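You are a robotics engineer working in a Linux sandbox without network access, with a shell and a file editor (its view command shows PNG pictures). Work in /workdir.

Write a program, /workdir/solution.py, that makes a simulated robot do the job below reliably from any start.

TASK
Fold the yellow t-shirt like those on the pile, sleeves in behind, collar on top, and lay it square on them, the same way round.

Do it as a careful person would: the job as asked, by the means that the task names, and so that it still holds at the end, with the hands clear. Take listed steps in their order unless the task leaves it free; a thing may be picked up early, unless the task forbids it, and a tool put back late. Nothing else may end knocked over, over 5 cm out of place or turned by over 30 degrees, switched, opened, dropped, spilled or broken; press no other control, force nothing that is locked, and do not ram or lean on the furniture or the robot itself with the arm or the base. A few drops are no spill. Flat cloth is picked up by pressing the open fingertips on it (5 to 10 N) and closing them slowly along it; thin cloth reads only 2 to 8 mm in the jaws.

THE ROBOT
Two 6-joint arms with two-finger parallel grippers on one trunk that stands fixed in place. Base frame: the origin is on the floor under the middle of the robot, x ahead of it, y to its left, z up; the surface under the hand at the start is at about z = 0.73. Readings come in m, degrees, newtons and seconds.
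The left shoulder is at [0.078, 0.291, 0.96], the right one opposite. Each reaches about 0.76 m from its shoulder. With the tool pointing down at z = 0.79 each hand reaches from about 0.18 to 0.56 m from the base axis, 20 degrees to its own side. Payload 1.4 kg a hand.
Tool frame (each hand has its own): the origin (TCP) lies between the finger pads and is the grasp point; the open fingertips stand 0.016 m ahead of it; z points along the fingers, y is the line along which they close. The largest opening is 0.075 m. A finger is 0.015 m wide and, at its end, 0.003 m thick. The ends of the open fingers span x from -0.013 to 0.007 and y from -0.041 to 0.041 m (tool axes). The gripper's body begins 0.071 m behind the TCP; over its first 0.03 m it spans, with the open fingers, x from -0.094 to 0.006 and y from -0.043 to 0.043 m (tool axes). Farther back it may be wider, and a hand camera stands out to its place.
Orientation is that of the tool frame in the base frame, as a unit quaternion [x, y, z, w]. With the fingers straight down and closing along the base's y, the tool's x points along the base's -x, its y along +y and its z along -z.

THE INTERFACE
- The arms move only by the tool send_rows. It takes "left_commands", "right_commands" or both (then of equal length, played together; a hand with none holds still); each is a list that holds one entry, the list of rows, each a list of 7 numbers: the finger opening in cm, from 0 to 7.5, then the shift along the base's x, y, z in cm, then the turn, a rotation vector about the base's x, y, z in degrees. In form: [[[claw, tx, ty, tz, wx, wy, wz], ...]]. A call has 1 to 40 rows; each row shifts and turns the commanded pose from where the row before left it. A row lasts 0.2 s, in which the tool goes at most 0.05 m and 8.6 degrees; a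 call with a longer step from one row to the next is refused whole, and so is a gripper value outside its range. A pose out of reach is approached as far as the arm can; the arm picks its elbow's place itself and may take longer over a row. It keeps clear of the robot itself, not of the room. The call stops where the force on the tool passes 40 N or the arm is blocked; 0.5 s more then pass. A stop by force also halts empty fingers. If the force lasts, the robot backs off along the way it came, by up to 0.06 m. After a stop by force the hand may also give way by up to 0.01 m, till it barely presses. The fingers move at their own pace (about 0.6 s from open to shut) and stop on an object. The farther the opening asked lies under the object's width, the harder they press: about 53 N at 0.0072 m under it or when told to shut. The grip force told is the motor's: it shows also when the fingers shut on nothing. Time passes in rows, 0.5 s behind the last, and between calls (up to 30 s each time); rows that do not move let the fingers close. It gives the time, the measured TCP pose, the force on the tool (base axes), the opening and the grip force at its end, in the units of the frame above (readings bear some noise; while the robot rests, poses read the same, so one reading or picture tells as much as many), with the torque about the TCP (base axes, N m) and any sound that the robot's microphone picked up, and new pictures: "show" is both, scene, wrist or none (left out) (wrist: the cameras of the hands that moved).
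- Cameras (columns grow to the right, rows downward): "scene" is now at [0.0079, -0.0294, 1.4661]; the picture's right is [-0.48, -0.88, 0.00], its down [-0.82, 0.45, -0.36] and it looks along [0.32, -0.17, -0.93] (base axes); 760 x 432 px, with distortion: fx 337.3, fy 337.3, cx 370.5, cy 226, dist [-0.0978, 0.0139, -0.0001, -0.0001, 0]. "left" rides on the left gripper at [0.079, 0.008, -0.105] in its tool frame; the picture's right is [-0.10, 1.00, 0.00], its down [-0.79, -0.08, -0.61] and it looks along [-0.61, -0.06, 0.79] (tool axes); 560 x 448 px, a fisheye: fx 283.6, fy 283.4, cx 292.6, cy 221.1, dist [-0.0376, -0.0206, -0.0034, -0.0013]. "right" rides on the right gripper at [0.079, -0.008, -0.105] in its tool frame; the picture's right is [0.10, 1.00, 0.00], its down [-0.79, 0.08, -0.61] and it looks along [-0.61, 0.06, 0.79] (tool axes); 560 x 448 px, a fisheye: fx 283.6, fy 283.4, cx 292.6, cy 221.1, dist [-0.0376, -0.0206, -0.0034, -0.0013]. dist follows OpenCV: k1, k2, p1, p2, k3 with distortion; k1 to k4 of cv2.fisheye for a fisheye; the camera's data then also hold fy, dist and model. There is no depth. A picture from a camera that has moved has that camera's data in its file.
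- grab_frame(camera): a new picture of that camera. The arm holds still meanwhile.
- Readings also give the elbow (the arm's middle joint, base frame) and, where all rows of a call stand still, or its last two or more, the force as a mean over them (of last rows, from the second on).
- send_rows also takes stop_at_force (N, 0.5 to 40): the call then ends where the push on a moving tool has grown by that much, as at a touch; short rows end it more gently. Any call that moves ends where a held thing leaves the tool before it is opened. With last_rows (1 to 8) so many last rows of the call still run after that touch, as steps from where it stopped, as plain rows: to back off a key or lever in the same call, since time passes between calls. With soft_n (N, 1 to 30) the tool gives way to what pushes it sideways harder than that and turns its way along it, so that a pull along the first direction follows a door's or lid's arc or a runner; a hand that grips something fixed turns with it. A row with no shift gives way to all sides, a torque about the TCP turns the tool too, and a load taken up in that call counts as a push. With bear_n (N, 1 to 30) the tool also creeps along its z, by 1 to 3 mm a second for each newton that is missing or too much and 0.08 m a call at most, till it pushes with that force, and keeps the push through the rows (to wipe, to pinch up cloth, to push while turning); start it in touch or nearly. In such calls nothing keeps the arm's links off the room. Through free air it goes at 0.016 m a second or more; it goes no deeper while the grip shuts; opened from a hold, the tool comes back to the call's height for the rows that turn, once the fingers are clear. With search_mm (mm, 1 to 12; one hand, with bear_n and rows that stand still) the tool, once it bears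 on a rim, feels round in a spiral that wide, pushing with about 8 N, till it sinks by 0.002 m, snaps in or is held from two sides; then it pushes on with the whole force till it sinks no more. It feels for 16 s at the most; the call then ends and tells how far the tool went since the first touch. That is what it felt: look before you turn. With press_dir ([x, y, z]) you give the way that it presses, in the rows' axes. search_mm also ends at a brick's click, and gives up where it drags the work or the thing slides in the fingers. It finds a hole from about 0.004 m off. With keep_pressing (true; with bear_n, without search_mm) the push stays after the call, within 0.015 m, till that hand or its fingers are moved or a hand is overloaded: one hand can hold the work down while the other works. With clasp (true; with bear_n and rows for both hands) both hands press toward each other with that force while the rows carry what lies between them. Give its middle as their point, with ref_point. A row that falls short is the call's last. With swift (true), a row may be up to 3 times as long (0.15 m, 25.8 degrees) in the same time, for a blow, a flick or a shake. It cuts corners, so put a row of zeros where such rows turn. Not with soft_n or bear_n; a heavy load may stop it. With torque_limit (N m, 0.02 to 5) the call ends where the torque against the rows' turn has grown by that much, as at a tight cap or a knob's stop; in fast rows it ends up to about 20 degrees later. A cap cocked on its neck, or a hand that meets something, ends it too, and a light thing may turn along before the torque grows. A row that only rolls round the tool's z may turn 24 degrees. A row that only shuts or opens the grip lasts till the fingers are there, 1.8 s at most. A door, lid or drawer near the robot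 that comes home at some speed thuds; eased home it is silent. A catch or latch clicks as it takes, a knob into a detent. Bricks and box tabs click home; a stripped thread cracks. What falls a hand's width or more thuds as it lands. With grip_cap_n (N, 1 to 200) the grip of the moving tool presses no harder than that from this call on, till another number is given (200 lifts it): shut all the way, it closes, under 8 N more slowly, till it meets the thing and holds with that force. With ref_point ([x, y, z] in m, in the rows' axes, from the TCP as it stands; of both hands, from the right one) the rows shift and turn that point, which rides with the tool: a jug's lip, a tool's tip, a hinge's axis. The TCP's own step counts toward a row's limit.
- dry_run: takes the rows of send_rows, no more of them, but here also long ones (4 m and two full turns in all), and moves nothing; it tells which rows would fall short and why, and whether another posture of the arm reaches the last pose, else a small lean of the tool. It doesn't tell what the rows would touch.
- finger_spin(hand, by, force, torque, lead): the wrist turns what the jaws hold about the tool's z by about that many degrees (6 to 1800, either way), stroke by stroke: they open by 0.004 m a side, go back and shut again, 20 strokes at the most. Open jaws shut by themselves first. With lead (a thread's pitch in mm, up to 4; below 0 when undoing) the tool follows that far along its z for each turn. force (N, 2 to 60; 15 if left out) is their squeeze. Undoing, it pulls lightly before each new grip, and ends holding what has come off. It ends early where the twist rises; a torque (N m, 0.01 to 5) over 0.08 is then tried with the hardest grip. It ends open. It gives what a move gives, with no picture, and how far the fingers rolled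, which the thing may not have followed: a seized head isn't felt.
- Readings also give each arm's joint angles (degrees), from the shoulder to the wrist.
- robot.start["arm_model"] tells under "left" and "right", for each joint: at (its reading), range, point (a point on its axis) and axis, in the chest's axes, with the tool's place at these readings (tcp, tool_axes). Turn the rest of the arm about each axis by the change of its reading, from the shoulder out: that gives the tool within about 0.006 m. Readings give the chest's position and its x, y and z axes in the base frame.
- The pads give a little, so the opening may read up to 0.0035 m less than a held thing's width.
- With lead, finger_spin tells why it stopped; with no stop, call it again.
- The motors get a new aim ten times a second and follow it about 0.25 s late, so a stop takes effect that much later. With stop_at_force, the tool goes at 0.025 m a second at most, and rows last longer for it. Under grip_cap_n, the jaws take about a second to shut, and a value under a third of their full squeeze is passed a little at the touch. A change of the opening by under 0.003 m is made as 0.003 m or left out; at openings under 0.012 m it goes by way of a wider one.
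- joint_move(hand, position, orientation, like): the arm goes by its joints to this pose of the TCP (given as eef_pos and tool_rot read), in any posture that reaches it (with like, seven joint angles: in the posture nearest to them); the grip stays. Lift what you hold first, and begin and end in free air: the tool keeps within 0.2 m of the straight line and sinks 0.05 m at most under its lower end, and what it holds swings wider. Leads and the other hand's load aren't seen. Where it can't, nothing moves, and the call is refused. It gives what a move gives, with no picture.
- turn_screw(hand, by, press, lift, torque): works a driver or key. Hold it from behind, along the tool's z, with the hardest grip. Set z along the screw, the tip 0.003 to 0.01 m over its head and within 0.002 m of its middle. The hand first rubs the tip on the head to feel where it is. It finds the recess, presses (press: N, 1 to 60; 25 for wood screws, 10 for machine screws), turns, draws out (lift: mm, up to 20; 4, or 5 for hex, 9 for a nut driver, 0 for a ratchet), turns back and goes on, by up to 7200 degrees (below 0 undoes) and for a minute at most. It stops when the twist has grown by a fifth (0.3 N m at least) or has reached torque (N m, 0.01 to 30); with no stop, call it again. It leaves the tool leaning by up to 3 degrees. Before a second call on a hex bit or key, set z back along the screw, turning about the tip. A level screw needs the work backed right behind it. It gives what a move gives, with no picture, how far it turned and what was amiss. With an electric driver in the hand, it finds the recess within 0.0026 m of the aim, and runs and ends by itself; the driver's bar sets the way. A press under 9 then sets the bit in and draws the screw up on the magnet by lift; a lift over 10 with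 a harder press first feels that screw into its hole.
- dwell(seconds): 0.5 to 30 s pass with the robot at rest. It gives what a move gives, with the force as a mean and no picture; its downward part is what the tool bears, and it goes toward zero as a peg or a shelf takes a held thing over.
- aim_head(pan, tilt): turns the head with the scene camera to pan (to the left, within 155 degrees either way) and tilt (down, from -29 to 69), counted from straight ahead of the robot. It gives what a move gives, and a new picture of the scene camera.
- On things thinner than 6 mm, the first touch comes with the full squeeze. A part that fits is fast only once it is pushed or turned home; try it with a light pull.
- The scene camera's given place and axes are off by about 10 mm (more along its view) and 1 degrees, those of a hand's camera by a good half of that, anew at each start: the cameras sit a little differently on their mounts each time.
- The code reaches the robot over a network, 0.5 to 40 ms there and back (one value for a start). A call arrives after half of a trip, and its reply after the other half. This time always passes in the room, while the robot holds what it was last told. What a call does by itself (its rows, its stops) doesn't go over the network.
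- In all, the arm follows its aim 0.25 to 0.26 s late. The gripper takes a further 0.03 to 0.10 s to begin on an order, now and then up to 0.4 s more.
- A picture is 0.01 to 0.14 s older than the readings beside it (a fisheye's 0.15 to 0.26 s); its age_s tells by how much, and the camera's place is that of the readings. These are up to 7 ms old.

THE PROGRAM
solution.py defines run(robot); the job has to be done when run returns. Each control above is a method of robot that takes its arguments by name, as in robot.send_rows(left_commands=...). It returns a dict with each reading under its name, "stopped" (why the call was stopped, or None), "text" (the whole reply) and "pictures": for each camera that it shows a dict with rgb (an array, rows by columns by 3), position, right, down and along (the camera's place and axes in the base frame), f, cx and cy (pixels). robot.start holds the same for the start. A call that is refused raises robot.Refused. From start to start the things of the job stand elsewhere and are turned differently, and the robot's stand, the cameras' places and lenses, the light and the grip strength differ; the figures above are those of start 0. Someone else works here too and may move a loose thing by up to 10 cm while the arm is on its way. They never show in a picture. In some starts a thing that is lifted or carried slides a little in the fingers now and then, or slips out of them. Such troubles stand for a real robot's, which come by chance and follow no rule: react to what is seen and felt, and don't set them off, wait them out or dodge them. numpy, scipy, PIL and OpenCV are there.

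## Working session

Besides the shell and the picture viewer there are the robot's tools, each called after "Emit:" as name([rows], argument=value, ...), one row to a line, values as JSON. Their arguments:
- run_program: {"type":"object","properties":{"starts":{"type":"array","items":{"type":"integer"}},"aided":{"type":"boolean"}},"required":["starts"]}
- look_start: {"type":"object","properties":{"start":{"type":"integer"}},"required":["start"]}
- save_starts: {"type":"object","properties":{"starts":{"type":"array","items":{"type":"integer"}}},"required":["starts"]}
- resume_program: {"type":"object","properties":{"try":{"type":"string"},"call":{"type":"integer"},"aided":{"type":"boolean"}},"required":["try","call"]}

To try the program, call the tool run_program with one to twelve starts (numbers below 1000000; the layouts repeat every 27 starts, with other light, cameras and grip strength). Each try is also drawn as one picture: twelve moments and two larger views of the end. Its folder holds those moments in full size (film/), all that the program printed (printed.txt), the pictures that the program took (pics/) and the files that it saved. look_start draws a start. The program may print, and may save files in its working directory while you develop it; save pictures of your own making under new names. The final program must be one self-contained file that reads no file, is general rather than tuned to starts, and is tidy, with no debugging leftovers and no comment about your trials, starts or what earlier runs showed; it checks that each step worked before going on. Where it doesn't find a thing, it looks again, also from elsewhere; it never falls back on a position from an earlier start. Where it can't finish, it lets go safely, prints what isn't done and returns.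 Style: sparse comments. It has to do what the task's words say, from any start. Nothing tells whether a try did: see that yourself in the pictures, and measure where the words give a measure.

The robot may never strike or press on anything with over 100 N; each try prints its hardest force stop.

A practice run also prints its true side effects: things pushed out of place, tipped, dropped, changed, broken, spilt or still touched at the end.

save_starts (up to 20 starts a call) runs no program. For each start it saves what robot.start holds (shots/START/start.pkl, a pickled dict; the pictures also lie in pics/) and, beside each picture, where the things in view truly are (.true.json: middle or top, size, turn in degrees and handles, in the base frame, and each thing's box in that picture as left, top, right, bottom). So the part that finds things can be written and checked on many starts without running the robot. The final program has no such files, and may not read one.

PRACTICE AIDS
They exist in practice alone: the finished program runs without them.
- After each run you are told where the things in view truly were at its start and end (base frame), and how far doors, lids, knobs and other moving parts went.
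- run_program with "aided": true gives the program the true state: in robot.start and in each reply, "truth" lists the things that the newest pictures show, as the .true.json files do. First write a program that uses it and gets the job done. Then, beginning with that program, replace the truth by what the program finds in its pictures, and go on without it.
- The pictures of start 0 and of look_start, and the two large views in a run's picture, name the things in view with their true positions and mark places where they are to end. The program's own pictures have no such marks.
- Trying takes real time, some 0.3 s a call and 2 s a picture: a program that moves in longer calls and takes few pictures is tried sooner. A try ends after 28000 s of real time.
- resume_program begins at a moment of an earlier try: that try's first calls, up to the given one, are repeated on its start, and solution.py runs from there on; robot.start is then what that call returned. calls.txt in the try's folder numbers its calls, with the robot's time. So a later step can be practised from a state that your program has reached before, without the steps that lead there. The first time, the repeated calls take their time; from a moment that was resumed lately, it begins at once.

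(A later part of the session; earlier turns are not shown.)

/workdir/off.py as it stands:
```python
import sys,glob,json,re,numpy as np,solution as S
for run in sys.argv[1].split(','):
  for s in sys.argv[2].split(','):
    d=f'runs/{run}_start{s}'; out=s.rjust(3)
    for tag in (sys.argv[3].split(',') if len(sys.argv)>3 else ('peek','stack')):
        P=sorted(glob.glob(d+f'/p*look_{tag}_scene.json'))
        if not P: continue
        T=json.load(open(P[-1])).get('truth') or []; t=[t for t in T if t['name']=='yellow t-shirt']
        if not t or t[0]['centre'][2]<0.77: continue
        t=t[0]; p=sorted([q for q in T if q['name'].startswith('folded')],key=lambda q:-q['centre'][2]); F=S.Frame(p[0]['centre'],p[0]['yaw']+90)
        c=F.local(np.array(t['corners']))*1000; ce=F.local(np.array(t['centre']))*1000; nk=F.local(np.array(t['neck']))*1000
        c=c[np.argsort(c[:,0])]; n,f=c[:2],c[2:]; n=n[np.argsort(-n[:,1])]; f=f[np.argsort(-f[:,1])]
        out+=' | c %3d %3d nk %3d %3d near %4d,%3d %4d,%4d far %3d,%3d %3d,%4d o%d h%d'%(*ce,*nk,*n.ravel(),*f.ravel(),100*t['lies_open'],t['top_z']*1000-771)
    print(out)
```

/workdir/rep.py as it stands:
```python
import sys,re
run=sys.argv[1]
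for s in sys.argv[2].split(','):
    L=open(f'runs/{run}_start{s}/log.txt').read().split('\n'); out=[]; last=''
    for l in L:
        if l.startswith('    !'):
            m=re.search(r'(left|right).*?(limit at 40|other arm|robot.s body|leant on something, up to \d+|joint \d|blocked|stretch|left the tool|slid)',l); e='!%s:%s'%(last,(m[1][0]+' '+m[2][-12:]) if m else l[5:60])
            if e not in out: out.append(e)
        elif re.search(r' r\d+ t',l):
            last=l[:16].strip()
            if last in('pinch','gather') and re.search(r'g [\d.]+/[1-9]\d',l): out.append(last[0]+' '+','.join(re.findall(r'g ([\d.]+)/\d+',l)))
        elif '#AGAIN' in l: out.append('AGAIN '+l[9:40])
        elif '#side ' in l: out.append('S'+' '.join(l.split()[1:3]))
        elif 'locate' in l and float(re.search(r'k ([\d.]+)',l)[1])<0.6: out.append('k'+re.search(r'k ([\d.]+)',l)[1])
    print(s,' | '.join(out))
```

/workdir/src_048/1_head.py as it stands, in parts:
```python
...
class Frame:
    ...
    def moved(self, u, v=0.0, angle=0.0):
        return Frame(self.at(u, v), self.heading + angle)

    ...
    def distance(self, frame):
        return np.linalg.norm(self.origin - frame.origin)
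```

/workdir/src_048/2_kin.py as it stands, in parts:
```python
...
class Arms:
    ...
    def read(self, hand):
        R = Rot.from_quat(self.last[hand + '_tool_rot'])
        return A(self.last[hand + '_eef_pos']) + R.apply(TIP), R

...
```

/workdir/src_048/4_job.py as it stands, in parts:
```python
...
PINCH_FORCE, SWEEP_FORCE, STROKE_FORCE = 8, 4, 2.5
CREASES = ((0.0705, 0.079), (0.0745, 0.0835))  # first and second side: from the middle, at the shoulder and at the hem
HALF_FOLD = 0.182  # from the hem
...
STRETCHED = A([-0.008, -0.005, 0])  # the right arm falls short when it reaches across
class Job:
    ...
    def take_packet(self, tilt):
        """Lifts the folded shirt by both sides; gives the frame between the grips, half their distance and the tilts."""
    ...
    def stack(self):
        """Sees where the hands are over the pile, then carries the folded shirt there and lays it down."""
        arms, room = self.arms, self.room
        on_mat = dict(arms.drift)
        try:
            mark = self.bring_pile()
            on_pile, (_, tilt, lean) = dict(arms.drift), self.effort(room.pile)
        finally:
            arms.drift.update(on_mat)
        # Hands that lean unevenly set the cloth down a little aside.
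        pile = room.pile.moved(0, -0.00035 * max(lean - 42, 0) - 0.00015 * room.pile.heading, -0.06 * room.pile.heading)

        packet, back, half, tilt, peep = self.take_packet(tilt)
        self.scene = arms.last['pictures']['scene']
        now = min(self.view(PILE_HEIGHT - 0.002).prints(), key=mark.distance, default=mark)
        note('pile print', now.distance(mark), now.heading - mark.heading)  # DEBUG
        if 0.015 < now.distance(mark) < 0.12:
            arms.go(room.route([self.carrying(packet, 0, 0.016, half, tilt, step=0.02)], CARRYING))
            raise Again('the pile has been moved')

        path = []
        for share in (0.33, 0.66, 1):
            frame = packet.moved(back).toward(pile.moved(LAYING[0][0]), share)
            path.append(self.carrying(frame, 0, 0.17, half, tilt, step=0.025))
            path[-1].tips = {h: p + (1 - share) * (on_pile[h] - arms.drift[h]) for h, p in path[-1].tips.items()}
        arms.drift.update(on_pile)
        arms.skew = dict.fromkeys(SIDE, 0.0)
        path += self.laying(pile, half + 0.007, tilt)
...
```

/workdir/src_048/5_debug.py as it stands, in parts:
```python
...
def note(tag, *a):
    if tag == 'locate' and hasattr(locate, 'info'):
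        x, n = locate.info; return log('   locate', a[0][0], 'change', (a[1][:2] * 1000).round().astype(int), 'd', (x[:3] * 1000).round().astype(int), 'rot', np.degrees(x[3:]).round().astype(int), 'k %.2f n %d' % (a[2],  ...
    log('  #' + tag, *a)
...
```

```bash
cd /workdir && python3 - <<'E'
def sub(f,a,b):
    t=open(f).read(); assert t.count(a)==1,(f,a); open(f,'w').write(t.replace(a,b))
f='src/4_job.py'
sub(f,"CREASES = ((0.0705, 0.079), (0.0745, 0.0835))","CREASES = ((0.065, 0.081), (0.0695, 0.0855))")
sub(f,"""        # Hands that lean unevenly set the cloth down a little aside.
        pile = room.pile.moved(0, -0.00035 * max(lean - 42, 0) - 0.00015 * room.pile.heading, -0.06 * room.pile.heading)

        packet, back, half, tilt, peep = self.take_packet(tilt)
""","""        packet, back, half, tilt, peep = self.take_packet(tilt)

        # A right hand that leans, or rolls as it reaches across, sets the cloth down a little aside.
        rolled = np.clip((on_pile['right'] - arms.drift['right'] - STRETCHED) @ room.pile.n, -0.018, 0.018)
        aside = 0.55 * rolled - 0.00035 * max(lean - 42, 0) - 0.00013 * room.pile.heading
        pile = room.pile.moved(0, aside - 0.025 * room.pile.distance(self.home or room.pile), -0.06 * room.pile.heading)
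        note('aside', rolled, aside)  # DEBUG
""")
E
sed -n '/def stack/,/def apart/p' src/4_job.py; python3 b.py && python3 fake.py 14 | tail -4
```

```text
    def stack(self):
        """Sees where the hands are over the pile, then carries the folded shirt there and lays it down."""
        arms, room = self.arms, self.room
        on_mat = dict(arms.drift)
        try:
            mark = self.bring_pile()
            on_pile, (_, tilt, lean) = dict(arms.drift), self.effort(room.pile)
        finally:
            arms.drift.update(on_mat)
        packet, back, half, tilt, peep = self.take_packet(tilt)

        # A right hand that leans, or rolls as it reaches across, sets the cloth down a little aside.
        rolled = np.clip((on_pile['right'] - arms.drift['right'] - STRETCHED) @ room.pile.n, -0.018, 0.018)
        aside = 0.55 * rolled - 0.00035 * max(lean - 42, 0) - 0.00013 * room.pile.heading
        pile = room.pile.moved(0, aside - 0.025 * room.pile.distance(self.home or room.pile), -0.06 * room.pile.heading)
        note('aside', rolled, aside)  # DEBUG
        self.scene = arms.last['pictures']['scene']
        now = min(self.view(PILE_HEIGHT - 0.002).prints(), key=mark.distance, default=mark)
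        note('pile print', now.distance(mark), now.heading - mark.heading)  # DEBUG
        if 0.015 < now.distance(mark) < 0.12:
            arms.go(room.route([self.carrying(packet, 0, 0.016, half, tilt, step=0.02)], CARRYING))
            raise Again('the pile has been moved')

        path = []
        for share in (0.33, 0.66, 1):
            frame = packet.moved(back).toward(pile.moved(LAYING[0][0]), share)
            path.append(self.carrying(frame, 0, 0.17, half, tilt, step=0.025))
            path[-1].tips = {h: p + (1 - share) * (on_pile[h] - arms.drift[h]) for h, p in path[-1].tips.items()}
        arms.drift.update(on_pile)
        arms.skew = dict.fromkeys(SIDE, 0.0)
        path += self.laying(pile, half + 0.007, tilt)
        room.route(path, CARRYING, arms.angles())
        for _ in range(2):
            if arms.go(path):
                break
            path = path[-2:]
        angles = arms.angles()
        tips = {h: arms.tip(h) + UP * np.clip(2 * (arms.read(h)[0] - arms.aim[h][0])[2] - 0.006, 0, 0.02) for h in SIDE}

        def apart(v, z, **options):
  #aside 0.000 -0.003
  #pile print 0.000 0.000
      posture stack l[0.424,0.418,0.793] r[0.396,0.359,0.793] l[-25.0,12.0,-35.0] r[-26.0,15.0,72.0] bad 0.005 reach
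  #top [-0.037,-0.019] 5.660
```

Emit:
run_program(starts=[324,334,333,345,342,340,329,327,341,349,326,332], aided=true)

```text
start 324: the program ran to its end; ended at 194 s after 61 calls; force stops 0; side effects: none; picture: runs/049_start324/film.png
truly, at the start (base frame, m): yellow t-shirt middle [0.416, -0.025, 0.732], its own corners (two of the hem, then the upper outer ends) [[0.218, 0.134, 0.732], [0.204, -0.167, 0.732], [0.507, -0.26, 0.733], [0.527, 0.2, 0.733]], the middle of its top edge [0.596, -0.033, 0.732], 100% lying open; folded yellow t-shirt middle [0.483, 0.358, 0.76], turned -74.0 degrees; folded yellow t-shirt middle [0.475, 0.364, 0.74], turned -77.0 degrees; checked towel middle [0.256, -0.441, 0.752], its own corners [[0.225, -0.335, 0.731], [0.184, -0.404, 0.731], [0.321, -0.559, 0.731], [0.336, -0.385, 0.737]], 22% lying open
truly, at the end (base frame, m): yellow t-shirt middle [0.49, 0.354, 0.782], its own corners (two of the hem, then the upper outer ends) [[0.539, 0.427, 0.775], [0.565, 0.337, 0.778], [0.571, 0.374, 0.772], [0.502, 0.415, 0.793]], the middle of its top edge [0.592, 0.377, 0.772], 30% lying open; checked towel middle [0.256, -0.441, 0.752], its own corners [[0.225, -0.335, 0.731], [0.184, -0.404, 0.731], [0.321, -0.559, 0.731], [0.336, -0.385, 0.737]], 22% lying open; folded yellow t-shirt middle [0.512, 0.352, 0.76], turned -75.0 degrees; folded yellow t-shirt middle [0.508, 0.341, 0.74], turned -79.0 degrees; teal tray middle [0.522, -0.46, 0.742], turned -90.0 degrees
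truly, parts that move: second window handle turns from 0 (shut) to 90 (open) degrees: 0 at the start, 0 to 0 on the way, 0 at the end

start 334: the program ran to its end; ended at 154 s after 52 calls; force stops 0; side effects: none; picture: runs/049_start334/film.png
truly, at the start (base frame, m): yellow t-shirt middle [0.411, -0.02, 0.732], its own corners (two of the hem, then the upper outer ends) [[0.209, 0.135, 0.732], [0.202, -0.166, 0.732], [0.506, -0.253, 0.733], [0.517, 0.208, 0.733]], the middle of its top edge [0.591, -0.024, 0.732], 100% lying open; folded yellow t-shirt middle [0.394, 0.407, 0.76], turned -96.0 degrees; folded yellow t-shirt middle [0.388, 0.412, 0.74], turned -99.0 degrees; checked towel middle [0.256, -0.441, 0.752], its own corners [[0.225, -0.335, 0.731], [0.184, -0.404, 0.731], [0.321, -0.559, 0.731], [0.336, -0.385, 0.737]], 22% lying open
truly, at the end (base frame, m): yellow t-shirt middle [0.382, 0.381, 0.783], its own corners (two of the hem, then the upper outer ends) [[0.459, 0.406, 0.775], [0.451, 0.344, 0.777], [0.447, 0.38, 0.776], [0.396, 0.405, 0.788]], the middle of its top edge [0.479, 0.34, 0.772], 29% lying open; folded yellow t-shirt middle [0.387, 0.374, 0.76], turned -108.0 degrees; checked towel middle [0.256, -0.441, 0.752], its own corners [[0.225, -0.335, 0.731], [0.184, -0.404, 0.731], [0.321, -0.559, 0.731], [0.336, -0.385, 0.737]], 22% lying open; folded yellow t-shirt middle [0.379, 0.38, 0.74], turned -111.0 degrees; teal tray middle [0.522, -0.46, 0.742], turned -90.0 degrees
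truly, parts that move: second window handle turns from 0 (shut) to 90 (open) degrees: 0 at the start, 0 to 0 on the way, 0 at the end

start 333: the program ran to its end; ended at 157 s after 52 calls; force stops 0; side effects: none; picture: runs/049_start333/film.png
truly, at the start (base frame, m): yellow t-shirt middle [0.455, -0.098, 0.732], its own corners (two of the hem, then the upper outer ends) [[0.229, 0.019, 0.732], [0.275, -0.279, 0.732], [0.59, -0.31, 0.733], [0.519, 0.145, 0.733]], the middle of its top edge [0.633, -0.071, 0.732], 100% lying open; folded yellow t-shirt middle [0.529, 0.25, 0.76], turned -74.0 degrees; folded yellow t-shirt middle [0.521, 0.256, 0.74], turned -77.0 degrees; checked towel middle [0.306, -0.541, 0.752], its own corners [[0.275, -0.435, 0.731], [0.234, -0.504, 0.731], [0.371, -0.659, 0.731], [0.386, -0.485, 0.737]], 22% lying open
truly, at the end (base frame, m): yellow t-shirt middle [0.527, 0.223, 0.783], its own corners (two of the hem, then the upper outer ends) [[0.614, 0.271, 0.774], [0.594, 0.178, 0.78], [0.577, 0.261, 0.782], [0.58, 0.209, 0.776]], the middle of its top edge [0.624, 0.248, 0.772], 29% lying open; checked towel middle [0.306, -0.541, 0.752], its own corners [[0.275, -0.435, 0.731], [0.234, -0.504, 0.731], [0.371, -0.659, 0.731], [0.386, -0.485, 0.737]], 22% lying open; folded yellow t-shirt middle [0.536, 0.221, 0.76], turned -83.0 degrees; folded yellow t-shirt middle [0.529, 0.228, 0.74], turned -85.0 degrees
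truly, parts that move: door lever turns from 0 (shut) to 40 (open) degrees: -0 at the start, -0 to -0 on the way, -0 at the end

start 345: the program ran to its end; ended at 140 s after 49 calls; force stops 0; side effects: none; picture: runs/049_start345/film.png
truly, at the start (base frame, m): yellow t-shirt middle [0.4, -0.119, 0.732], its own corners (two of the hem, then the upper outer ends) [[0.227, 0.068, 0.732], [0.17, -0.228, 0.733], [0.455, -0.364, 0.733], [0.543, 0.088, 0.733]], the middle of its top edge [0.576, -0.154, 0.732], 100% lying open; folded yellow t-shirt middle [0.376, 0.265, 0.76], turned -63.0 degrees; folded yellow t-shirt middle [0.367, 0.268, 0.74], turned -66.0 degrees; checked towel middle [0.256, -0.541, 0.752], its own corners [[0.225, -0.435, 0.731], [0.184, -0.504, 0.731], [0.321, -0.659, 0.731], [0.336, -0.485, 0.737]], 22% lying open; teal tray middle [0.522, -0.56, 0.742], turned -90.0 degrees
truly, at the end (base frame, m): yellow t-shirt middle [0.362, 0.262, 0.784], its own corners (two of the hem, then the upper outer ends) [[0.415, 0.344, 0.775], [0.452, 0.244, 0.774], [0.393, 0.287, 0.778], [0.382, 0.285, 0.783]], the middle of its top edge [0.444, 0.321, 0.772], 29% lying open; folded yellow t-shirt middle [0.376, 0.265, 0.76], turned -63.0 degrees; folded yellow t-shirt middle [0.367, 0.268, 0.74], turned -66.0 degrees; checked towel middle [0.256, -0.541, 0.752], its own corners [[0.225, -0.435, 0.731], [0.184, -0.504, 0.731], [0.321, -0.659, 0.731], [0.336, -0.485, 0.737]], 22% lying open
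truly, parts that move: second window handle turns from 0 (shut) to 90 (open) degrees: 0 at the start, 0 to 0 on the way, 0 at the end

start 342: the program ran to its end; ended at 143 s after 49 calls; force stops 0; side effects: none; picture: runs/049_start342/film.png
truly, at the start (base frame, m): yellow t-shirt middle [0.462, -0.008, 0.732], its own corners (two of the hem, then the upper outer ends) [[0.253, 0.136, 0.732], [0.261, -0.165, 0.732], [0.569, -0.235, 0.733], [0.556, 0.225, 0.733]], the middle of its top edge [0.642, -0.003, 0.732], 100% lying open; folded yellow t-shirt middle [0.347, 0.38, 0.76], turned -74.0 degrees; folded yellow t-shirt middle [0.339, 0.387, 0.74], turned -77.0 degrees; checked towel middle [0.306, -0.441, 0.752], its own corners [[0.275, -0.335, 0.731], [0.234, -0.404, 0.731], [0.371, -0.559, 0.731], [0.386, -0.385, 0.737]], 22% lying open
truly, at the end (base frame, m): yellow t-shirt middle [0.334, 0.377, 0.786], its own corners (two of the hem, then the upper outer ends) [[0.405, 0.415, 0.775], [0.413, 0.354, 0.775], [0.362, 0.406, 0.789], [0.339, 0.433, 0.8]], the middle of its top edge [0.413, 0.398, 0.774], 25% lying open; folded yellow t-shirt middle [0.347, 0.38, 0.76], turned -74.0 degrees; folded yellow t-shirt middle [0.339, 0.386, 0.74], turned -77.0 degrees; checked towel middle [0.306, -0.441, 0.752], its own corners [[0.275, -0.335, 0.731], [0.234, -0.404, 0.731], [0.371, -0.559, 0.731], [0.386, -0.385, 0.737]], 22% lying open; teal tray middle [0.572, -0.46, 0.742], turned -90.0 degrees

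start 340: the program ran to its end; ended at 159 s after 55 calls; force stops 0; side effects: none; picture: runs/049_start340/film.png
truly, at the start (base frame, m): yellow t-shirt middle [0.466, -0.034, 0.732], its own corners (two of the hem, then the upper outer ends) [[0.271, 0.129, 0.732], [0.251, -0.171, 0.732], [0.551, -0.271, 0.733], [0.582, 0.188, 0.733]], the middle of its top edge [0.646, -0.047, 0.732], 100% lying open; folded yellow t-shirt middle [0.321, 0.321, 0.76], turned -82.0 degrees; folded yellow t-shirt middle [0.314, 0.328, 0.74], turned -85.0 degrees; checked towel middle [0.306, -0.491, 0.752], its own corners [[0.275, -0.385, 0.731], [0.234, -0.454, 0.731], [0.371, -0.609, 0.731], [0.386, -0.435, 0.737]], 22% lying open
truly, at the end (base frame, m): yellow t-shirt middle [0.315, 0.322, 0.786], its own corners (two of the hem, then the upper outer ends) [[0.392, 0.365, 0.775], [0.384, 0.294, 0.772], [0.352, 0.324, 0.791], [0.356, 0.342, 0.791]], the middle of its top edge [0.406, 0.347, 0.776], 26% lying open; folded yellow t-shirt middle [0.321, 0.321, 0.76], turned -82.0 degrees; folded yellow t-shirt middle [0.314, 0.328, 0.74], turned -85.0 degrees; checked towel middle [0.306, -0.491, 0.752], its own corners [[0.275, -0.385, 0.731], [0.234, -0.454, 0.731], [0.371, -0.609, 0.731], [0.386, -0.435, 0.737]], 22% lying open

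start 329: the program ran to its end; ended at 137 s after 49 calls; force stops 0; side effects: none; picture: runs/049_start329/film.png
truly, at the start (base frame, m): yellow t-shirt middle [0.382, -0.122, 0.732], its own corners (two of the hem, then the upper outer ends) [[0.17, 0.019, 0.732], [0.184, -0.282, 0.732], [0.493, -0.347, 0.733], [0.472, 0.113, 0.733]], the middle of its top edge [0.562, -0.114, 0.732], 100% lying open; checked towel middle [0.306, -0.541, 0.752], its own corners [[0.275, -0.435, 0.731], [0.234, -0.504, 0.731], [0.371, -0.659, 0.731], [0.386, -0.485, 0.737]], 22% lying open; folded yellow t-shirt middle [0.356, 0.284, 0.76], turned -103.0 degrees; folded yellow t-shirt middle [0.349, 0.289, 0.74], turned -106.0 degrees; teal tray middle [0.572, -0.56, 0.742], turned -90.0 degrees
truly, at the end (base frame, m): yellow t-shirt middle [0.349, 0.287, 0.783], its own corners (two of the hem, then the upper outer ends) [[0.416, 0.326, 0.774], [0.407, 0.231, 0.777], [0.411, 0.299, 0.784], [0.407, 0.267, 0.774]], the middle of its top edge [0.452, 0.257, 0.773], 31% lying open; folded yellow t-shirt middle [0.356, 0.284, 0.76], turned -103.0 degrees; folded yellow t-shirt middle [0.349, 0.289, 0.74], turned -106.0 degrees; checked towel middle [0.306, -0.541, 0.752], its own corners [[0.275, -0.435, 0.731], [0.234, -0.504, 0.731], [0.371, -0.659, 0.731], [0.386, -0.485, 0.737]], 22% lying open
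truly, parts that move: second window handle turns from 0 (shut) to 90 (open) degrees: 0 at the start, 0 to 0 on the way, 0 at the end; door lever turns from 0 (shut) to 40 (open) degrees: -0 at the start, -0 to -0 on the way, -0 at the end

start 327: the program ran to its end; ended at 135 s after 49 calls; force stops 0; side effects: none; picture: runs/049_start327/film.png
truly, at the start (base frame, m): yellow t-shirt middle [0.403, -0.061, 0.732], its own corners (two of the hem, then the upper outer ends) [[0.194, 0.084, 0.732], [0.202, -0.217, 0.732], [0.51, -0.288, 0.733], [0.497, 0.172, 0.733]], the middle of its top edge [0.583, -0.056, 0.732], 100% lying open; folded yellow t-shirt middle [0.376, 0.347, 0.76], turned -85.0 degrees; folded yellow t-shirt middle [0.37, 0.352, 0.74], turned -88.0 degrees; checked towel middle [0.256, -0.441, 0.752], its own corners [[0.225, -0.335, 0.731], [0.184, -0.404, 0.731], [0.321, -0.559, 0.731], [0.336, -0.385, 0.737]], 22% lying open; teal tray middle [0.522, -0.46, 0.742], turned -90.0 degrees
truly, at the end (base frame, m): yellow t-shirt middle [0.367, 0.351, 0.786], its own corners (two of the hem, then the upper outer ends) [[0.441, 0.397, 0.772], [0.442, 0.309, 0.775], [0.39, 0.365, 0.781], [0.395, 0.402, 0.793]], the middle of its top edge [0.468, 0.361, 0.772], 28% lying open; folded yellow t-shirt middle [0.376, 0.347, 0.76], turned -85.0 degrees; folded yellow t-shirt middle [0.37, 0.352, 0.74], turned -88.0 degrees; checked towel middle [0.256, -0.441, 0.752], its own corners [[0.225, -0.335, 0.731], [0.184, -0.404, 0.731], [0.321, -0.559, 0.731], [0.336, -0.385, 0.737]], 22% lying open; teal tray middle [0.522, -0.46, 0.742], turned -90.0 degrees

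start 341: the program ran to its end; ended at 210 s after 64 calls; force stops 0; side effects: none; picture: runs/049_start341/film.png
truly, at the start (base frame, m): yellow t-shirt middle [0.472, 0.069, 0.732], its own corners (two of the hem, then the upper outer ends) [[0.259, 0.208, 0.732], [0.276, -0.093, 0.732], [0.586, -0.155, 0.733], [0.559, 0.305, 0.733]], the middle of its top edge [0.652, 0.079, 0.732], 100% lying open; checked towel middle [0.356, -0.392, 0.752], its own corners [[0.325, -0.285, 0.731], [0.284, -0.354, 0.731], [0.421, -0.509, 0.731], [0.436, -0.335, 0.737]], 22% lying open; folded yellow t-shirt middle [0.493, 0.47, 0.76], turned -100.0 degrees; folded yellow t-shirt middle [0.486, 0.476, 0.74], turned -103.0 degrees
truly, at the end (base frame, m): yellow t-shirt middle [0.509, 0.452, 0.784], its own corners (two of the hem, then the upper outer ends) [[0.593, 0.483, 0.776], [0.59, 0.421, 0.777], [0.555, 0.444, 0.778], [0.548, 0.458, 0.781]], the middle of its top edge [0.604, 0.457, 0.772], 27% lying open; checked towel middle [0.356, -0.392, 0.752], its own corners [[0.325, -0.285, 0.731], [0.284, -0.354, 0.731], [0.421, -0.509, 0.731], [0.436, -0.335, 0.737]], 22% lying open; folded yellow t-shirt middle [0.507, 0.443, 0.76], turned -89.0 degrees; folded yellow t-shirt middle [0.504, 0.445, 0.74], turned -90.0 degrees

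start 349: the program ran to its end; ended at 158 s after 53 calls; force stops 0; side effects: none; picture: runs/049_start349/film.png
truly, at the start (base frame, m): yellow t-shirt middle [0.394, 0.031, 0.732], its own corners (two of the hem, then the upper outer ends) [[0.166, 0.144, 0.732], [0.217, -0.152, 0.732], [0.532, -0.179, 0.733], [0.454, 0.275, 0.733]], the middle of its top edge [0.571, 0.061, 0.732], 100% lying open; folded yellow t-shirt middle [0.33, 0.465, 0.76], turned -102.0 degrees; checked towel middle [0.257, -0.391, 0.752], its own corners [[0.225, -0.285, 0.731], [0.184, -0.354, 0.731], [0.321, -0.508, 0.731], [0.336, -0.335, 0.737]], 22% lying open; folded yellow t-shirt middle [0.323, 0.47, 0.74], turned -104.0 degrees
truly, at the end (base frame, m): yellow t-shirt middle [0.306, 0.427, 0.786], its own corners (two of the hem, then the upper outer ends) [[0.388, 0.452, 0.772], [0.362, 0.369, 0.776], [0.344, 0.449, 0.78], [0.334, 0.377, 0.787]], the middle of its top edge [0.406, 0.401, 0.772], 27% lying open; checked towel middle [0.257, -0.391, 0.752], its own corners [[0.225, -0.285, 0.731], [0.184, -0.354, 0.731], [0.321, -0.508, 0.731], [0.336, -0.335, 0.737]], 22% lying open; folded yellow t-shirt middle [0.321, 0.437, 0.76], turned -102.0 degrees; folded yellow t-shirt middle [0.313, 0.441, 0.74], turned -105.0 degrees; teal tray middle [0.522, -0.41, 0.742], turned -90.0 degrees

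start 326: the program ran to its end; ended at 167 s after 55 calls; force stops 0; side effects: none; picture: runs/049_start326/film.png
truly, at the start (base frame, m): yellow t-shirt middle [0.426, 0.018, 0.732], its own corners (two of the hem, then the upper outer ends) [[0.195, 0.125, 0.732], [0.255, -0.17, 0.732], [0.57, -0.188, 0.733], [0.479, 0.264, 0.733]], the middle of its top edge [0.602, 0.054, 0.732], 100% lying open; checked towel middle [0.307, -0.391, 0.752], its own corners [[0.275, -0.285, 0.731], [0.234, -0.354, 0.731], [0.371, -0.508, 0.731], [0.386, -0.335, 0.737]], 22% lying open; folded yellow t-shirt middle [0.348, 0.448, 0.76], turned -83.0 degrees; folded yellow t-shirt middle [0.342, 0.455, 0.74], turned -86.0 degrees; teal tray middle [0.572, -0.41, 0.742], turned -90.0 degrees
truly, at the end (base frame, m): yellow t-shirt middle [0.346, 0.429, 0.785], its own corners (two of the hem, then the upper outer ends) [[0.423, 0.477, 0.774], [0.427, 0.419, 0.778], [0.374, 0.388, 0.798], [0.367, 0.426, 0.783]], the middle of its top edge [0.448, 0.444, 0.772], 27% lying open; checked towel middle [0.307, -0.391, 0.752], its own corners [[0.275, -0.285, 0.731], [0.234, -0.354, 0.731], [0.371, -0.508, 0.731], [0.386, -0.335, 0.737]], 22% lying open; folded yellow t-shirt middle [0.354, 0.436, 0.76], turned -80.0 degrees; folded yellow t-shirt middle [0.348, 0.44, 0.74], turned -83.0 degrees; teal tray middle [0.572, -0.41, 0.742], turned -90.0 degrees
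truly, parts that move: door lever turns from 0 (shut) to 40 (open) degrees: -0 at the start, -0 to -0 on the way, -0 at the end

start 332: the program ran to its end; ended at 169 s after 55 calls; force stops 0; side effects: none; picture: runs/049_start332/film.png
truly, at the start (base frame, m): yellow t-shirt middle [0.425, 0.026, 0.732], its own corners (two of the hem, then the upper outer ends) [[0.216, 0.171, 0.732], [0.224, -0.13, 0.732], [0.532, -0.201, 0.733], [0.519, 0.259, 0.733]], the middle of its top edge [0.605, 0.031, 0.732], 100% lying open; checked towel middle [0.256, -0.441, 0.752], its own corners [[0.225, -0.335, 0.731], [0.184, -0.404, 0.731], [0.321, -0.559, 0.731], [0.336, -0.385, 0.737]], 22% lying open; folded yellow t-shirt middle [0.388, 0.383, 0.76], turned -67.0 degrees; folded yellow t-shirt middle [0.38, 0.389, 0.74], turned -70.0 degrees; teal tray middle [0.522, -0.46, 0.742], turned -90.0 degrees
truly, at the end (base frame, m): yellow t-shirt middle [0.392, 0.356, 0.785], its own corners (two of the hem, then the upper outer ends) [[0.462, 0.415, 0.777], [0.477, 0.347, 0.775], [0.408, 0.352, 0.79], [0.419, 0.367, 0.79]], the middle of its top edge [0.483, 0.402, 0.772], 27% lying open; folded yellow t-shirt middle [0.397, 0.365, 0.76], turned -68.0 degrees; folded yellow t-shirt middle [0.389, 0.37, 0.74], turned -70.0 degrees; checked towel middle [0.256, -0.441, 0.752], its own corners [[0.225, -0.335, 0.731], [0.184, -0.404, 0.731], [0.321, -0.559, 0.731], [0.336, -0.385, 0.737]], 22% lying open; teal tray middle [0.522, -0.46, 0.742], turned -90.0 degrees
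truly, parts that move: door lever turns from 0 (shut) to 40 (open) degrees: -0 at the start, -0 to -0 on the way, -0 at the end
```

```bash
cd /workdir && cp -r src src_049 && S=324,334,333,345,342,340,329,327,341,349,326,332; python3 off.py 049 $S stack; python3 rep.py 049 $S; python3 fl2.py 049; python3 sl.py 049; python3 ll.py 049 | cut -c1-14,85-; grep '#aside' runs/049*/log.txt; python3 pp.py 049 $S look_fold_half_scene,inspect_left
```

```text
324 | c -18   8 nk  83   3 near -103, 88 -104, -62 far  59, 96  60,-108 o30 h38
334 | c  -6   5 nk  98  -3 near  -93, 81  -87, -73 far  77, 89  90, -89 o28 h41
333 | c  -8   3 nk  90  16 near  -91, 80  -91, -75 far  73, 99  86, -79 o28 h37
345 | c -13   3 nk  86  19 near -102, 80  -94, -77 far  63,101  85, -73 o28 h37
342 | c -13   0 nk  68   0 near  -97, 74  -97, -79 far  81, 81  77, -72 o25 h38
340 | c  -5   1 nk  87  13 near  -87, 67  -79, -82 far  79, 87  85, -81 o26 h36
329 | c  -7   1 nk  99  -4 near -100, 71  -80, -91 far  74, 98  89, -99 o31 h38
327 | c  -8   4 nk  92   5 near  -94, 80  -86, -78 far  84, 82  81, -89 o28 h42
341 | c   1   3 nk  95   6 near  -73, 84  -78, -80 far  73,106  83, -88 o27 h39
349 | c -12 -12 nk  90 -17 near  -95, 59  -89, -90 far  95, 57  78, -99 o27 h38
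326 | c  -9  -7 nk  94 -10 near  -86, 70  -87, -86 far  92, 65  76, -95 o26 h39
332 | c  -9  -6 nk  91   0 near  -94, 64  -85, -80 far  81, 76  80, -94 o27 h38
324 S1 right | p 3.0 | p 4.0 | S-1 left | p 2.3 | p 2.6 | p 6.6,5.9 | g 5.9,8.6
334 S1 right | p 2.9 | p 3.6 | S-1 left | p 3.6 | p 8.3,10.1 | g 8.3,7.8
333 S1 right | p 3.3 | S-1 left | p 3.5 | p 7.3,7.3 | g 7.9,7.5
345 S1 right | S-1 left | p 3.5 | p 2.9 | p 7.4,7.0 | g 9.0,7.0
342 S1 right | p 4.0 | S-1 left | p 4.3 | p 3.0 | p 6.9,6.6 | g 8.3,7.3
340 S1 right | p 4.1 | S-1 left | p 6.4,6.1 | g 5.2,5.8 | g 5.8 | g 7.8
329 S1 right | p 3.6 | S-1 left | p 2.9 | p 3.5 | p 7.3,6.9 | g 8.1,7.3
327 S1 right | p 4.4 | p 4.2 | S-1 left | p 3.5 | p 7.9,7.3 | g 7.7,7.0
341 S-1 left | p 4.0 | p 3.8 | S1 right | p 3.2 | p 6.8,7.6 | g 7.6,8.0
349 S-1 left | S1 right | p 4.0 | p 6.1,6.1 | g 7.2,8.0
326 S-1 left | p 3.2 | p 3.9 | S1 right | p 4.4 | p 3.1 | p 7.8,7.0 | g 8.3,8.7
332 S-1 left | p 3.1 | p 3.9 | S1 right | p 4.2 | p 7.6,6.7 | g 6.9,7.4
049_start324   1 strip sh  82  82 mid  80  77 | half sh  96 108 mid  84  80 | flare  12  27 0.147 0.066 0.130 6.6/21 5.9/24 ['0.330', '0.336']
049_start326  -1 strip sh  75  77 mid  70  79 | half sh  88  81 mid  74  81 | flare  14   0 0.150 0.066 0.130 7.8/27 6.8/28 ['0.349', '0.350']
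049_start327   1 strip sh  78  83 mid  75  80 | half sh  89  90 mid  76  84 | flare  13   5 0.142 0.066 0.130 7.9/23 7.0/22 ['0.335', '0.332']
049_start329   1 strip sh  84  79 mid  79  81 | half sh 102  92 mid  88  81 | flare  14  10 0.150 0.066 0.130 7.2/27 6.8/27 ['0.350', '0.350']
049_start332  -1 strip sh  83  73 mid  68  78 | half sh  82  85 mid  68  81 | flare  13   4 0.150 0.066 0.130 7.4/20 6.7/29 ['0.326', '0.345']
049_start333   1 strip sh  76  88 mid  76  80 | half sh  89 103 mid  73  92 | flare  16  11 0.150 0.066 0.130 6.8/23 7.3/20 ['0.346', '0.345']
049_start334   1 strip sh  85  77 mid  82  74 | half sh 102  83 mid  91  73 | flare  10  10 0.139 0.066 0.130 8.1/29 6.2/31 ['0.330', '0.342']
049_start340   1 strip sh  74  84 mid  74  78 | half sh  82  97 mid  73  80 | flare   8  16 0.150 0.066 0.130 6.1/56 6.1/56 ['0.330', '0.342']
049_start341  -1 strip sh  86  87 mid  73  90 | half sh  97  92 mid  78  89 | flare  18   3 0.150 0.066 0.130 6.8/16 7.4/20 ['0.350', '0.350']
049_start342   1 strip sh  70  74 mid  70  73 | half sh  81  86 mid  73  84 | flare   7   2 0.150 0.066 0.130 6.9/22 6.6/28 ['0.330', '0.343']
049_start345   1 strip sh  81  70 mid  87  71 | half sh  89 108 mid  86  89 | flare   2  18 0.141 0.066 0.130 7.4/18 7.0/18 ['0.330', '0.333']
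049_start349  -1 strip sh  79  74 mid  69  78 | half sh 101  80 mid  88  78 | flare  13   1 0.145 0.066 0.130 6.1/56 6.1/56 ['0.330', '0.341']
1 [79. 80. 78. 77. 92. 96. 81. 83.] [5. 5. 5. 3. 7. 9. 7. 6.]
-1 [81. 78. 70. 82. 93. 85. 78. 83.] [4. 5. 2. 5. 8. 5. 7. 4.]
049_start349  L25 -1 | 1st sleeve 284  -31 > 283  -18 > 313  -32  sh  75  74  80 | 2nd 310  -40 > 321  -50 sh  79 101 | 0.330/0.003 0.341/0
049_start326  L 2 -1 | 1st sleeve 302  -50 > 299   48 > 304   57  sh  70  77  81 | 2nd 300  -24 > 309  -25 sh  75  88 | 0.349/0 0.350/0
049_start342  L18  1 | 1st sleeve 293  -75 > 286   52 > 297   52  sh  64  70  81 | 2nd 299  -23 > 312  -22 sh  74  86 | 0.330/0.005 0.343/0
049_start340  L16  1 | 1st sleeve 308  -65 > 306   17 > 332   13  sh  83  74  82 | 2nd 300   -1 > 325    3 sh  84  97 | 0.330/0.016 0.342/0
049_start332  L 8 -1 | 1st sleeve 295  -57 > 289   23 > 296   29  sh  73  73  85 | 2nd 306  -14 > 311  -18 sh  83  82 | 0.326/0.022 0.345/0
049_start327  L 3  1 | 1st sleeve 295  -63 > 300   55 > 311   39  sh  72  78  89 | 2nd 287  -19 > 307   -8 sh  83  90 | 0.335/0 0.332/0
049_start345  L21  1 | 1st sleeve 296  -68 > 299   29 > 312   11  sh  73  81  89 | 2nd 295  -24 > 320   -5 sh  70 108 | 0.330/0.010 0.333/0
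049_start333  L 9  1 | 1st sleeve 314  -65 > 313  -56 > 329  -39  sh  81  76  89 | 2nd 319  -15 > 332  -18 sh  88 103 | 0.346/0 0.345/0
049_start341  L17 -1 | 1st sleeve 308  -25 > 312  -17 > 338   19  sh  81  87  92 | 2nd 292   -4 > 333  -10 sh  86  97 | 0.350/0 0.350/0
049_start324  L 0  1 | 1st sleeve 289  -60 > 298   61 > 307   57  sh  79  82  96 | 2nd 319  -14 > 356   -3 sh  82 108 | 0.330/0.016 0.336/0
049_start334  L10  1 | 1st sleeve 306  -72 > 275   33 > 285   36  sh  79  85 102 | 2nd 313  -10 > 341  -23 sh  77  83 | 0.330/0.009 0.342/0
049_start329  L 5  1 | 1st sleeve 293  -50 > 293  -13 > 334   -5  sh  78  84 102 | 2nd 312  -45 > 337  -29 sh  79  92 | 0.350/0 0.350/0
049_start324    94  -92 len 0.217  liftz  -23  -38 5.9 53 8.6 45 > 5.6 8.3
049_start326    81  -82 len 0.198  liftz  -45  -36 8.3 12 8.7 13 > 7.7 8.2
049_start327    85  -86 len 0.206  liftz  -33  -43 7.7 48 7.0 9 > 7.5 6.6
049_start329    93  -93 len 0.214  liftz  -22  -25 8.1 35 7.3 20 > 7.9 7.2
049_start332    77  -79 len 0.203  liftz  -29  -21 6.9 23 7.4 13 > 6.6 7.2
049_start333    92  -94 len 0.210  liftz  -36  -31 7.9 20 7.5 16 > 7.7 7.0
049_start334    89  -89 len 0.204  liftz  -19  -33 8.3 45 7.8 52 > 8.1 7.8
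049_start340    84  -84 len 0.196  liftz  -39  -53 5.2 56 5.8 56 > 7.2 5.8
049_start341    86  -88 len 0.198  liftz  -42  -32 7.6 21 8.0 23 > 7.2 7.6
049_start342    80  -82 len 0.201  liftz  -37  -43 8.3 17 7.3 14 > 7.9 6.6
049_start345    99  -97 len 0.206  liftz   -7  -39 9.0 20 7.0 14 > 8.6 6.4
049_start349    87  -88 len 0.211  liftz  -32  -19 7.2 18 8.0 50 > 7.0 7.8
runs/049_start324/log.txt:  #aside 0.003 -0.001
runs/049_start326/log.txt:  #aside -0.007 -0.011
runs/049_start327/log.txt:  #aside 0.001 -0.001
runs/049_start329/log.txt:  #aside 0.006 0.005
runs/049_start332/log.txt:  #aside -0.000 -0.008
runs/049_start333/log.txt:  #aside 0.005 -0.002
runs/049_start334/log.txt:  #aside -0.003 -0.004
runs/049_start340/log.txt:  #aside 0.001 -0.000
runs/049_start341/log.txt:  #aside -0.015 -0.009
runs/049_start342/log.txt:  #aside -0.003 -0.009
runs/049_start345/log.txt:  #aside -0.001 -0.004
runs/049_start349/log.txt:  #aside -0.009 -0.012
```

View /workdir/v/a.png

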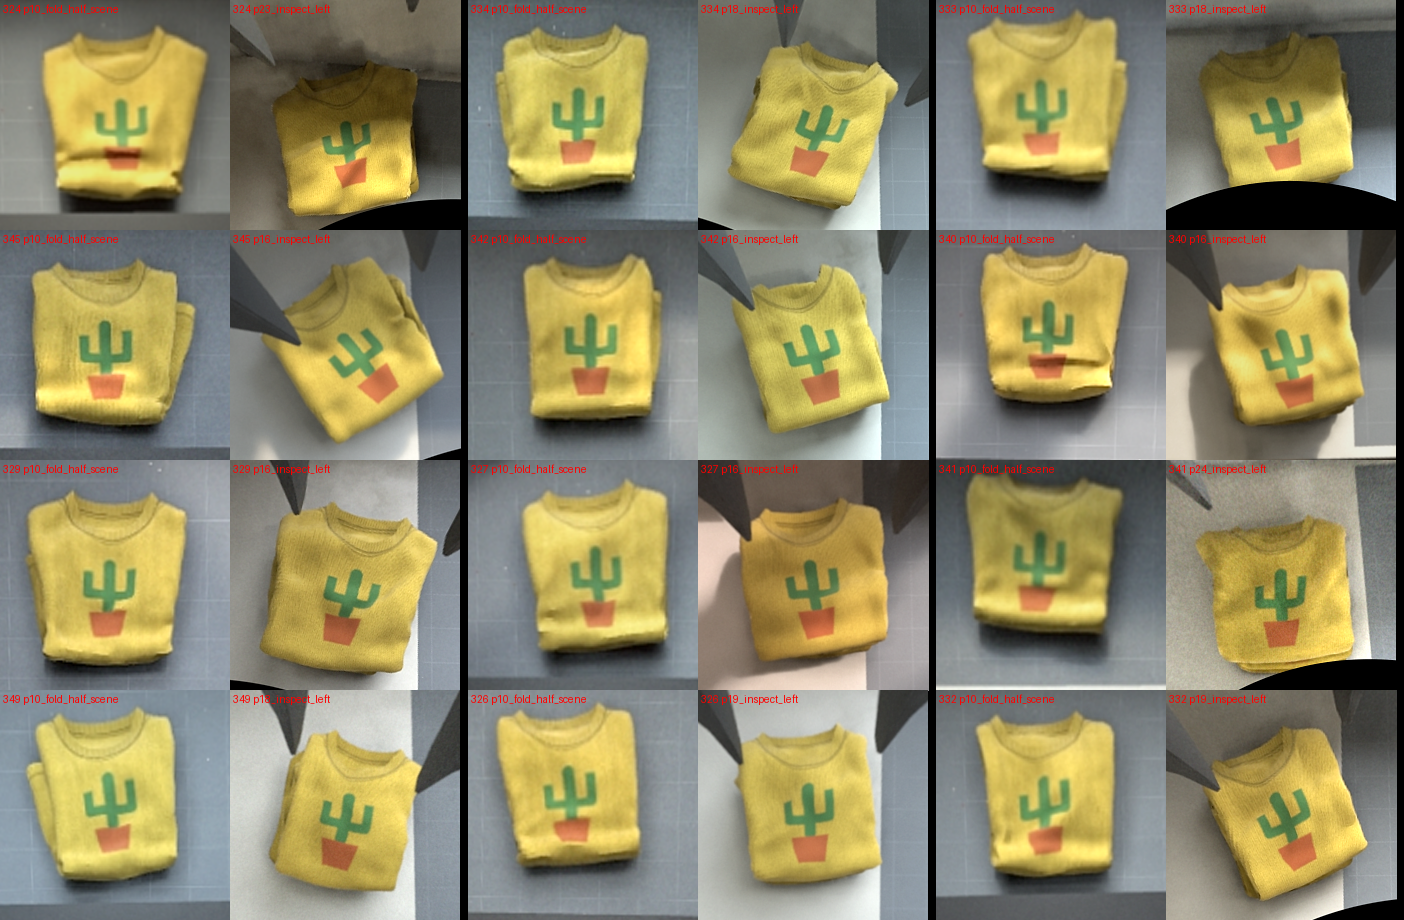

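```bash
cd /workdir && ls && grep -n "CREASES" *.py | head -20 && cat build.py
```

```text
T048.txt
ab.py
air.py
b.py
b2.py
base.py
bi.py
build.py
bv.npy
bv.py
dr.py
dry.py
exp.py
exp_010.py
exp_015.py
exp_016.py
exp_017.py
exp_018.py
exp_022.py
exp_fold1.py
fake.py
fin.py
final_048.py
fit2.py
fit3.py
fit4.py
fitcol.py
fl.py
fl2.py
fw.py
gj.py
gs.py
head.py
hf.py
hg.py
hm.py
hs.py
kin.py
kin_018.py
lf.py
lg.sh
lib.py
ll.py
log.txt
look.py
lz.py
m2.py
m2b.py
m2c.py
mk.py
nk.py
off.py
old
pe.py
pics
pk.py
pk2.py
pl.py
pm.py
pp.py
ps.py
pv.py
reach.py
rep.py
rg.py
rg2.py
rs.py
rs_work.py
rt.py
runs
rz.py
scan.py
see.py
see_022.py
see_new.py
seq.py
seq2.py
setlay.py
setvar.py
sf.py
sh.py
sh2.py
sh3.py
shots
sk.py
sk2.py
sk3.py
sl.npy
sl.py
sm.py
solution.py
sq.py
src
src_025
src_026
src_027
src_029
src_030
src_031
src_032
src_033
src_034
src_035
src_039
src_042
src_044
src_046
src_047
src_048
src_049
ss.py
st.py
start0
state_035_19.json
state_035_4.json
state_042_133.json
t1.py
t10.py
t11.py
t12.py
t13.py
t14.py
t15.py
t16.py
t17.py
t18.py
t19.py
t2.py
t20.py
t3.py
t4.py
t5.py
t6.py
t7.py
t8.py
t9.py
tr.py
v
ww.py
final_048.py:534:CREASES = ((0.0705, 0.079), (0.0745, 0.0835))  # first and second side: from the middle, at the shoulder and at the hem
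final_048.py:731:        yaw, opening, wide = dict.fromkeys(SIDE, 0.0), {near: 4.6, far: 4.0}, CREASES[abs(folded)]
solution.py:535:CREASES = ((0.065, 0.081), (0.0695, 0.0855))  # first and second side: from the middle, at the shoulder and at the hem
solution.py:735:        yaw, opening, wide = dict.fromkeys(SIDE, 0.0), {near: 4.6, far: 4.0}, CREASES[abs(folded)]
import sys,glob,pickle,re,os
def build(variants=None,extra='',final=False):
    t=''.join(open(f).read() for f in sorted(glob.glob('/workdir/src/[1-4]*.py')))
    if final: t=''.join(l for l in t.splitlines(True) if '# DEBUG' not in l)
    else:
        V={}
        for s,k in (variants or {}).items(): V[round(pickle.load(open(f'/workdir/shots/{s}/start.pkl','rb'))['pictures']['scene']['f'],2)]=k
        assert len(V)==len(variants or {})
        t+=open('/workdir/src/5_debug.py').read()+'VARIANT = %r\n'%V+extra
    open('/workdir/solution.py','w').write(t)
if __name__=='__main__': build(final='final' in sys.argv)
```

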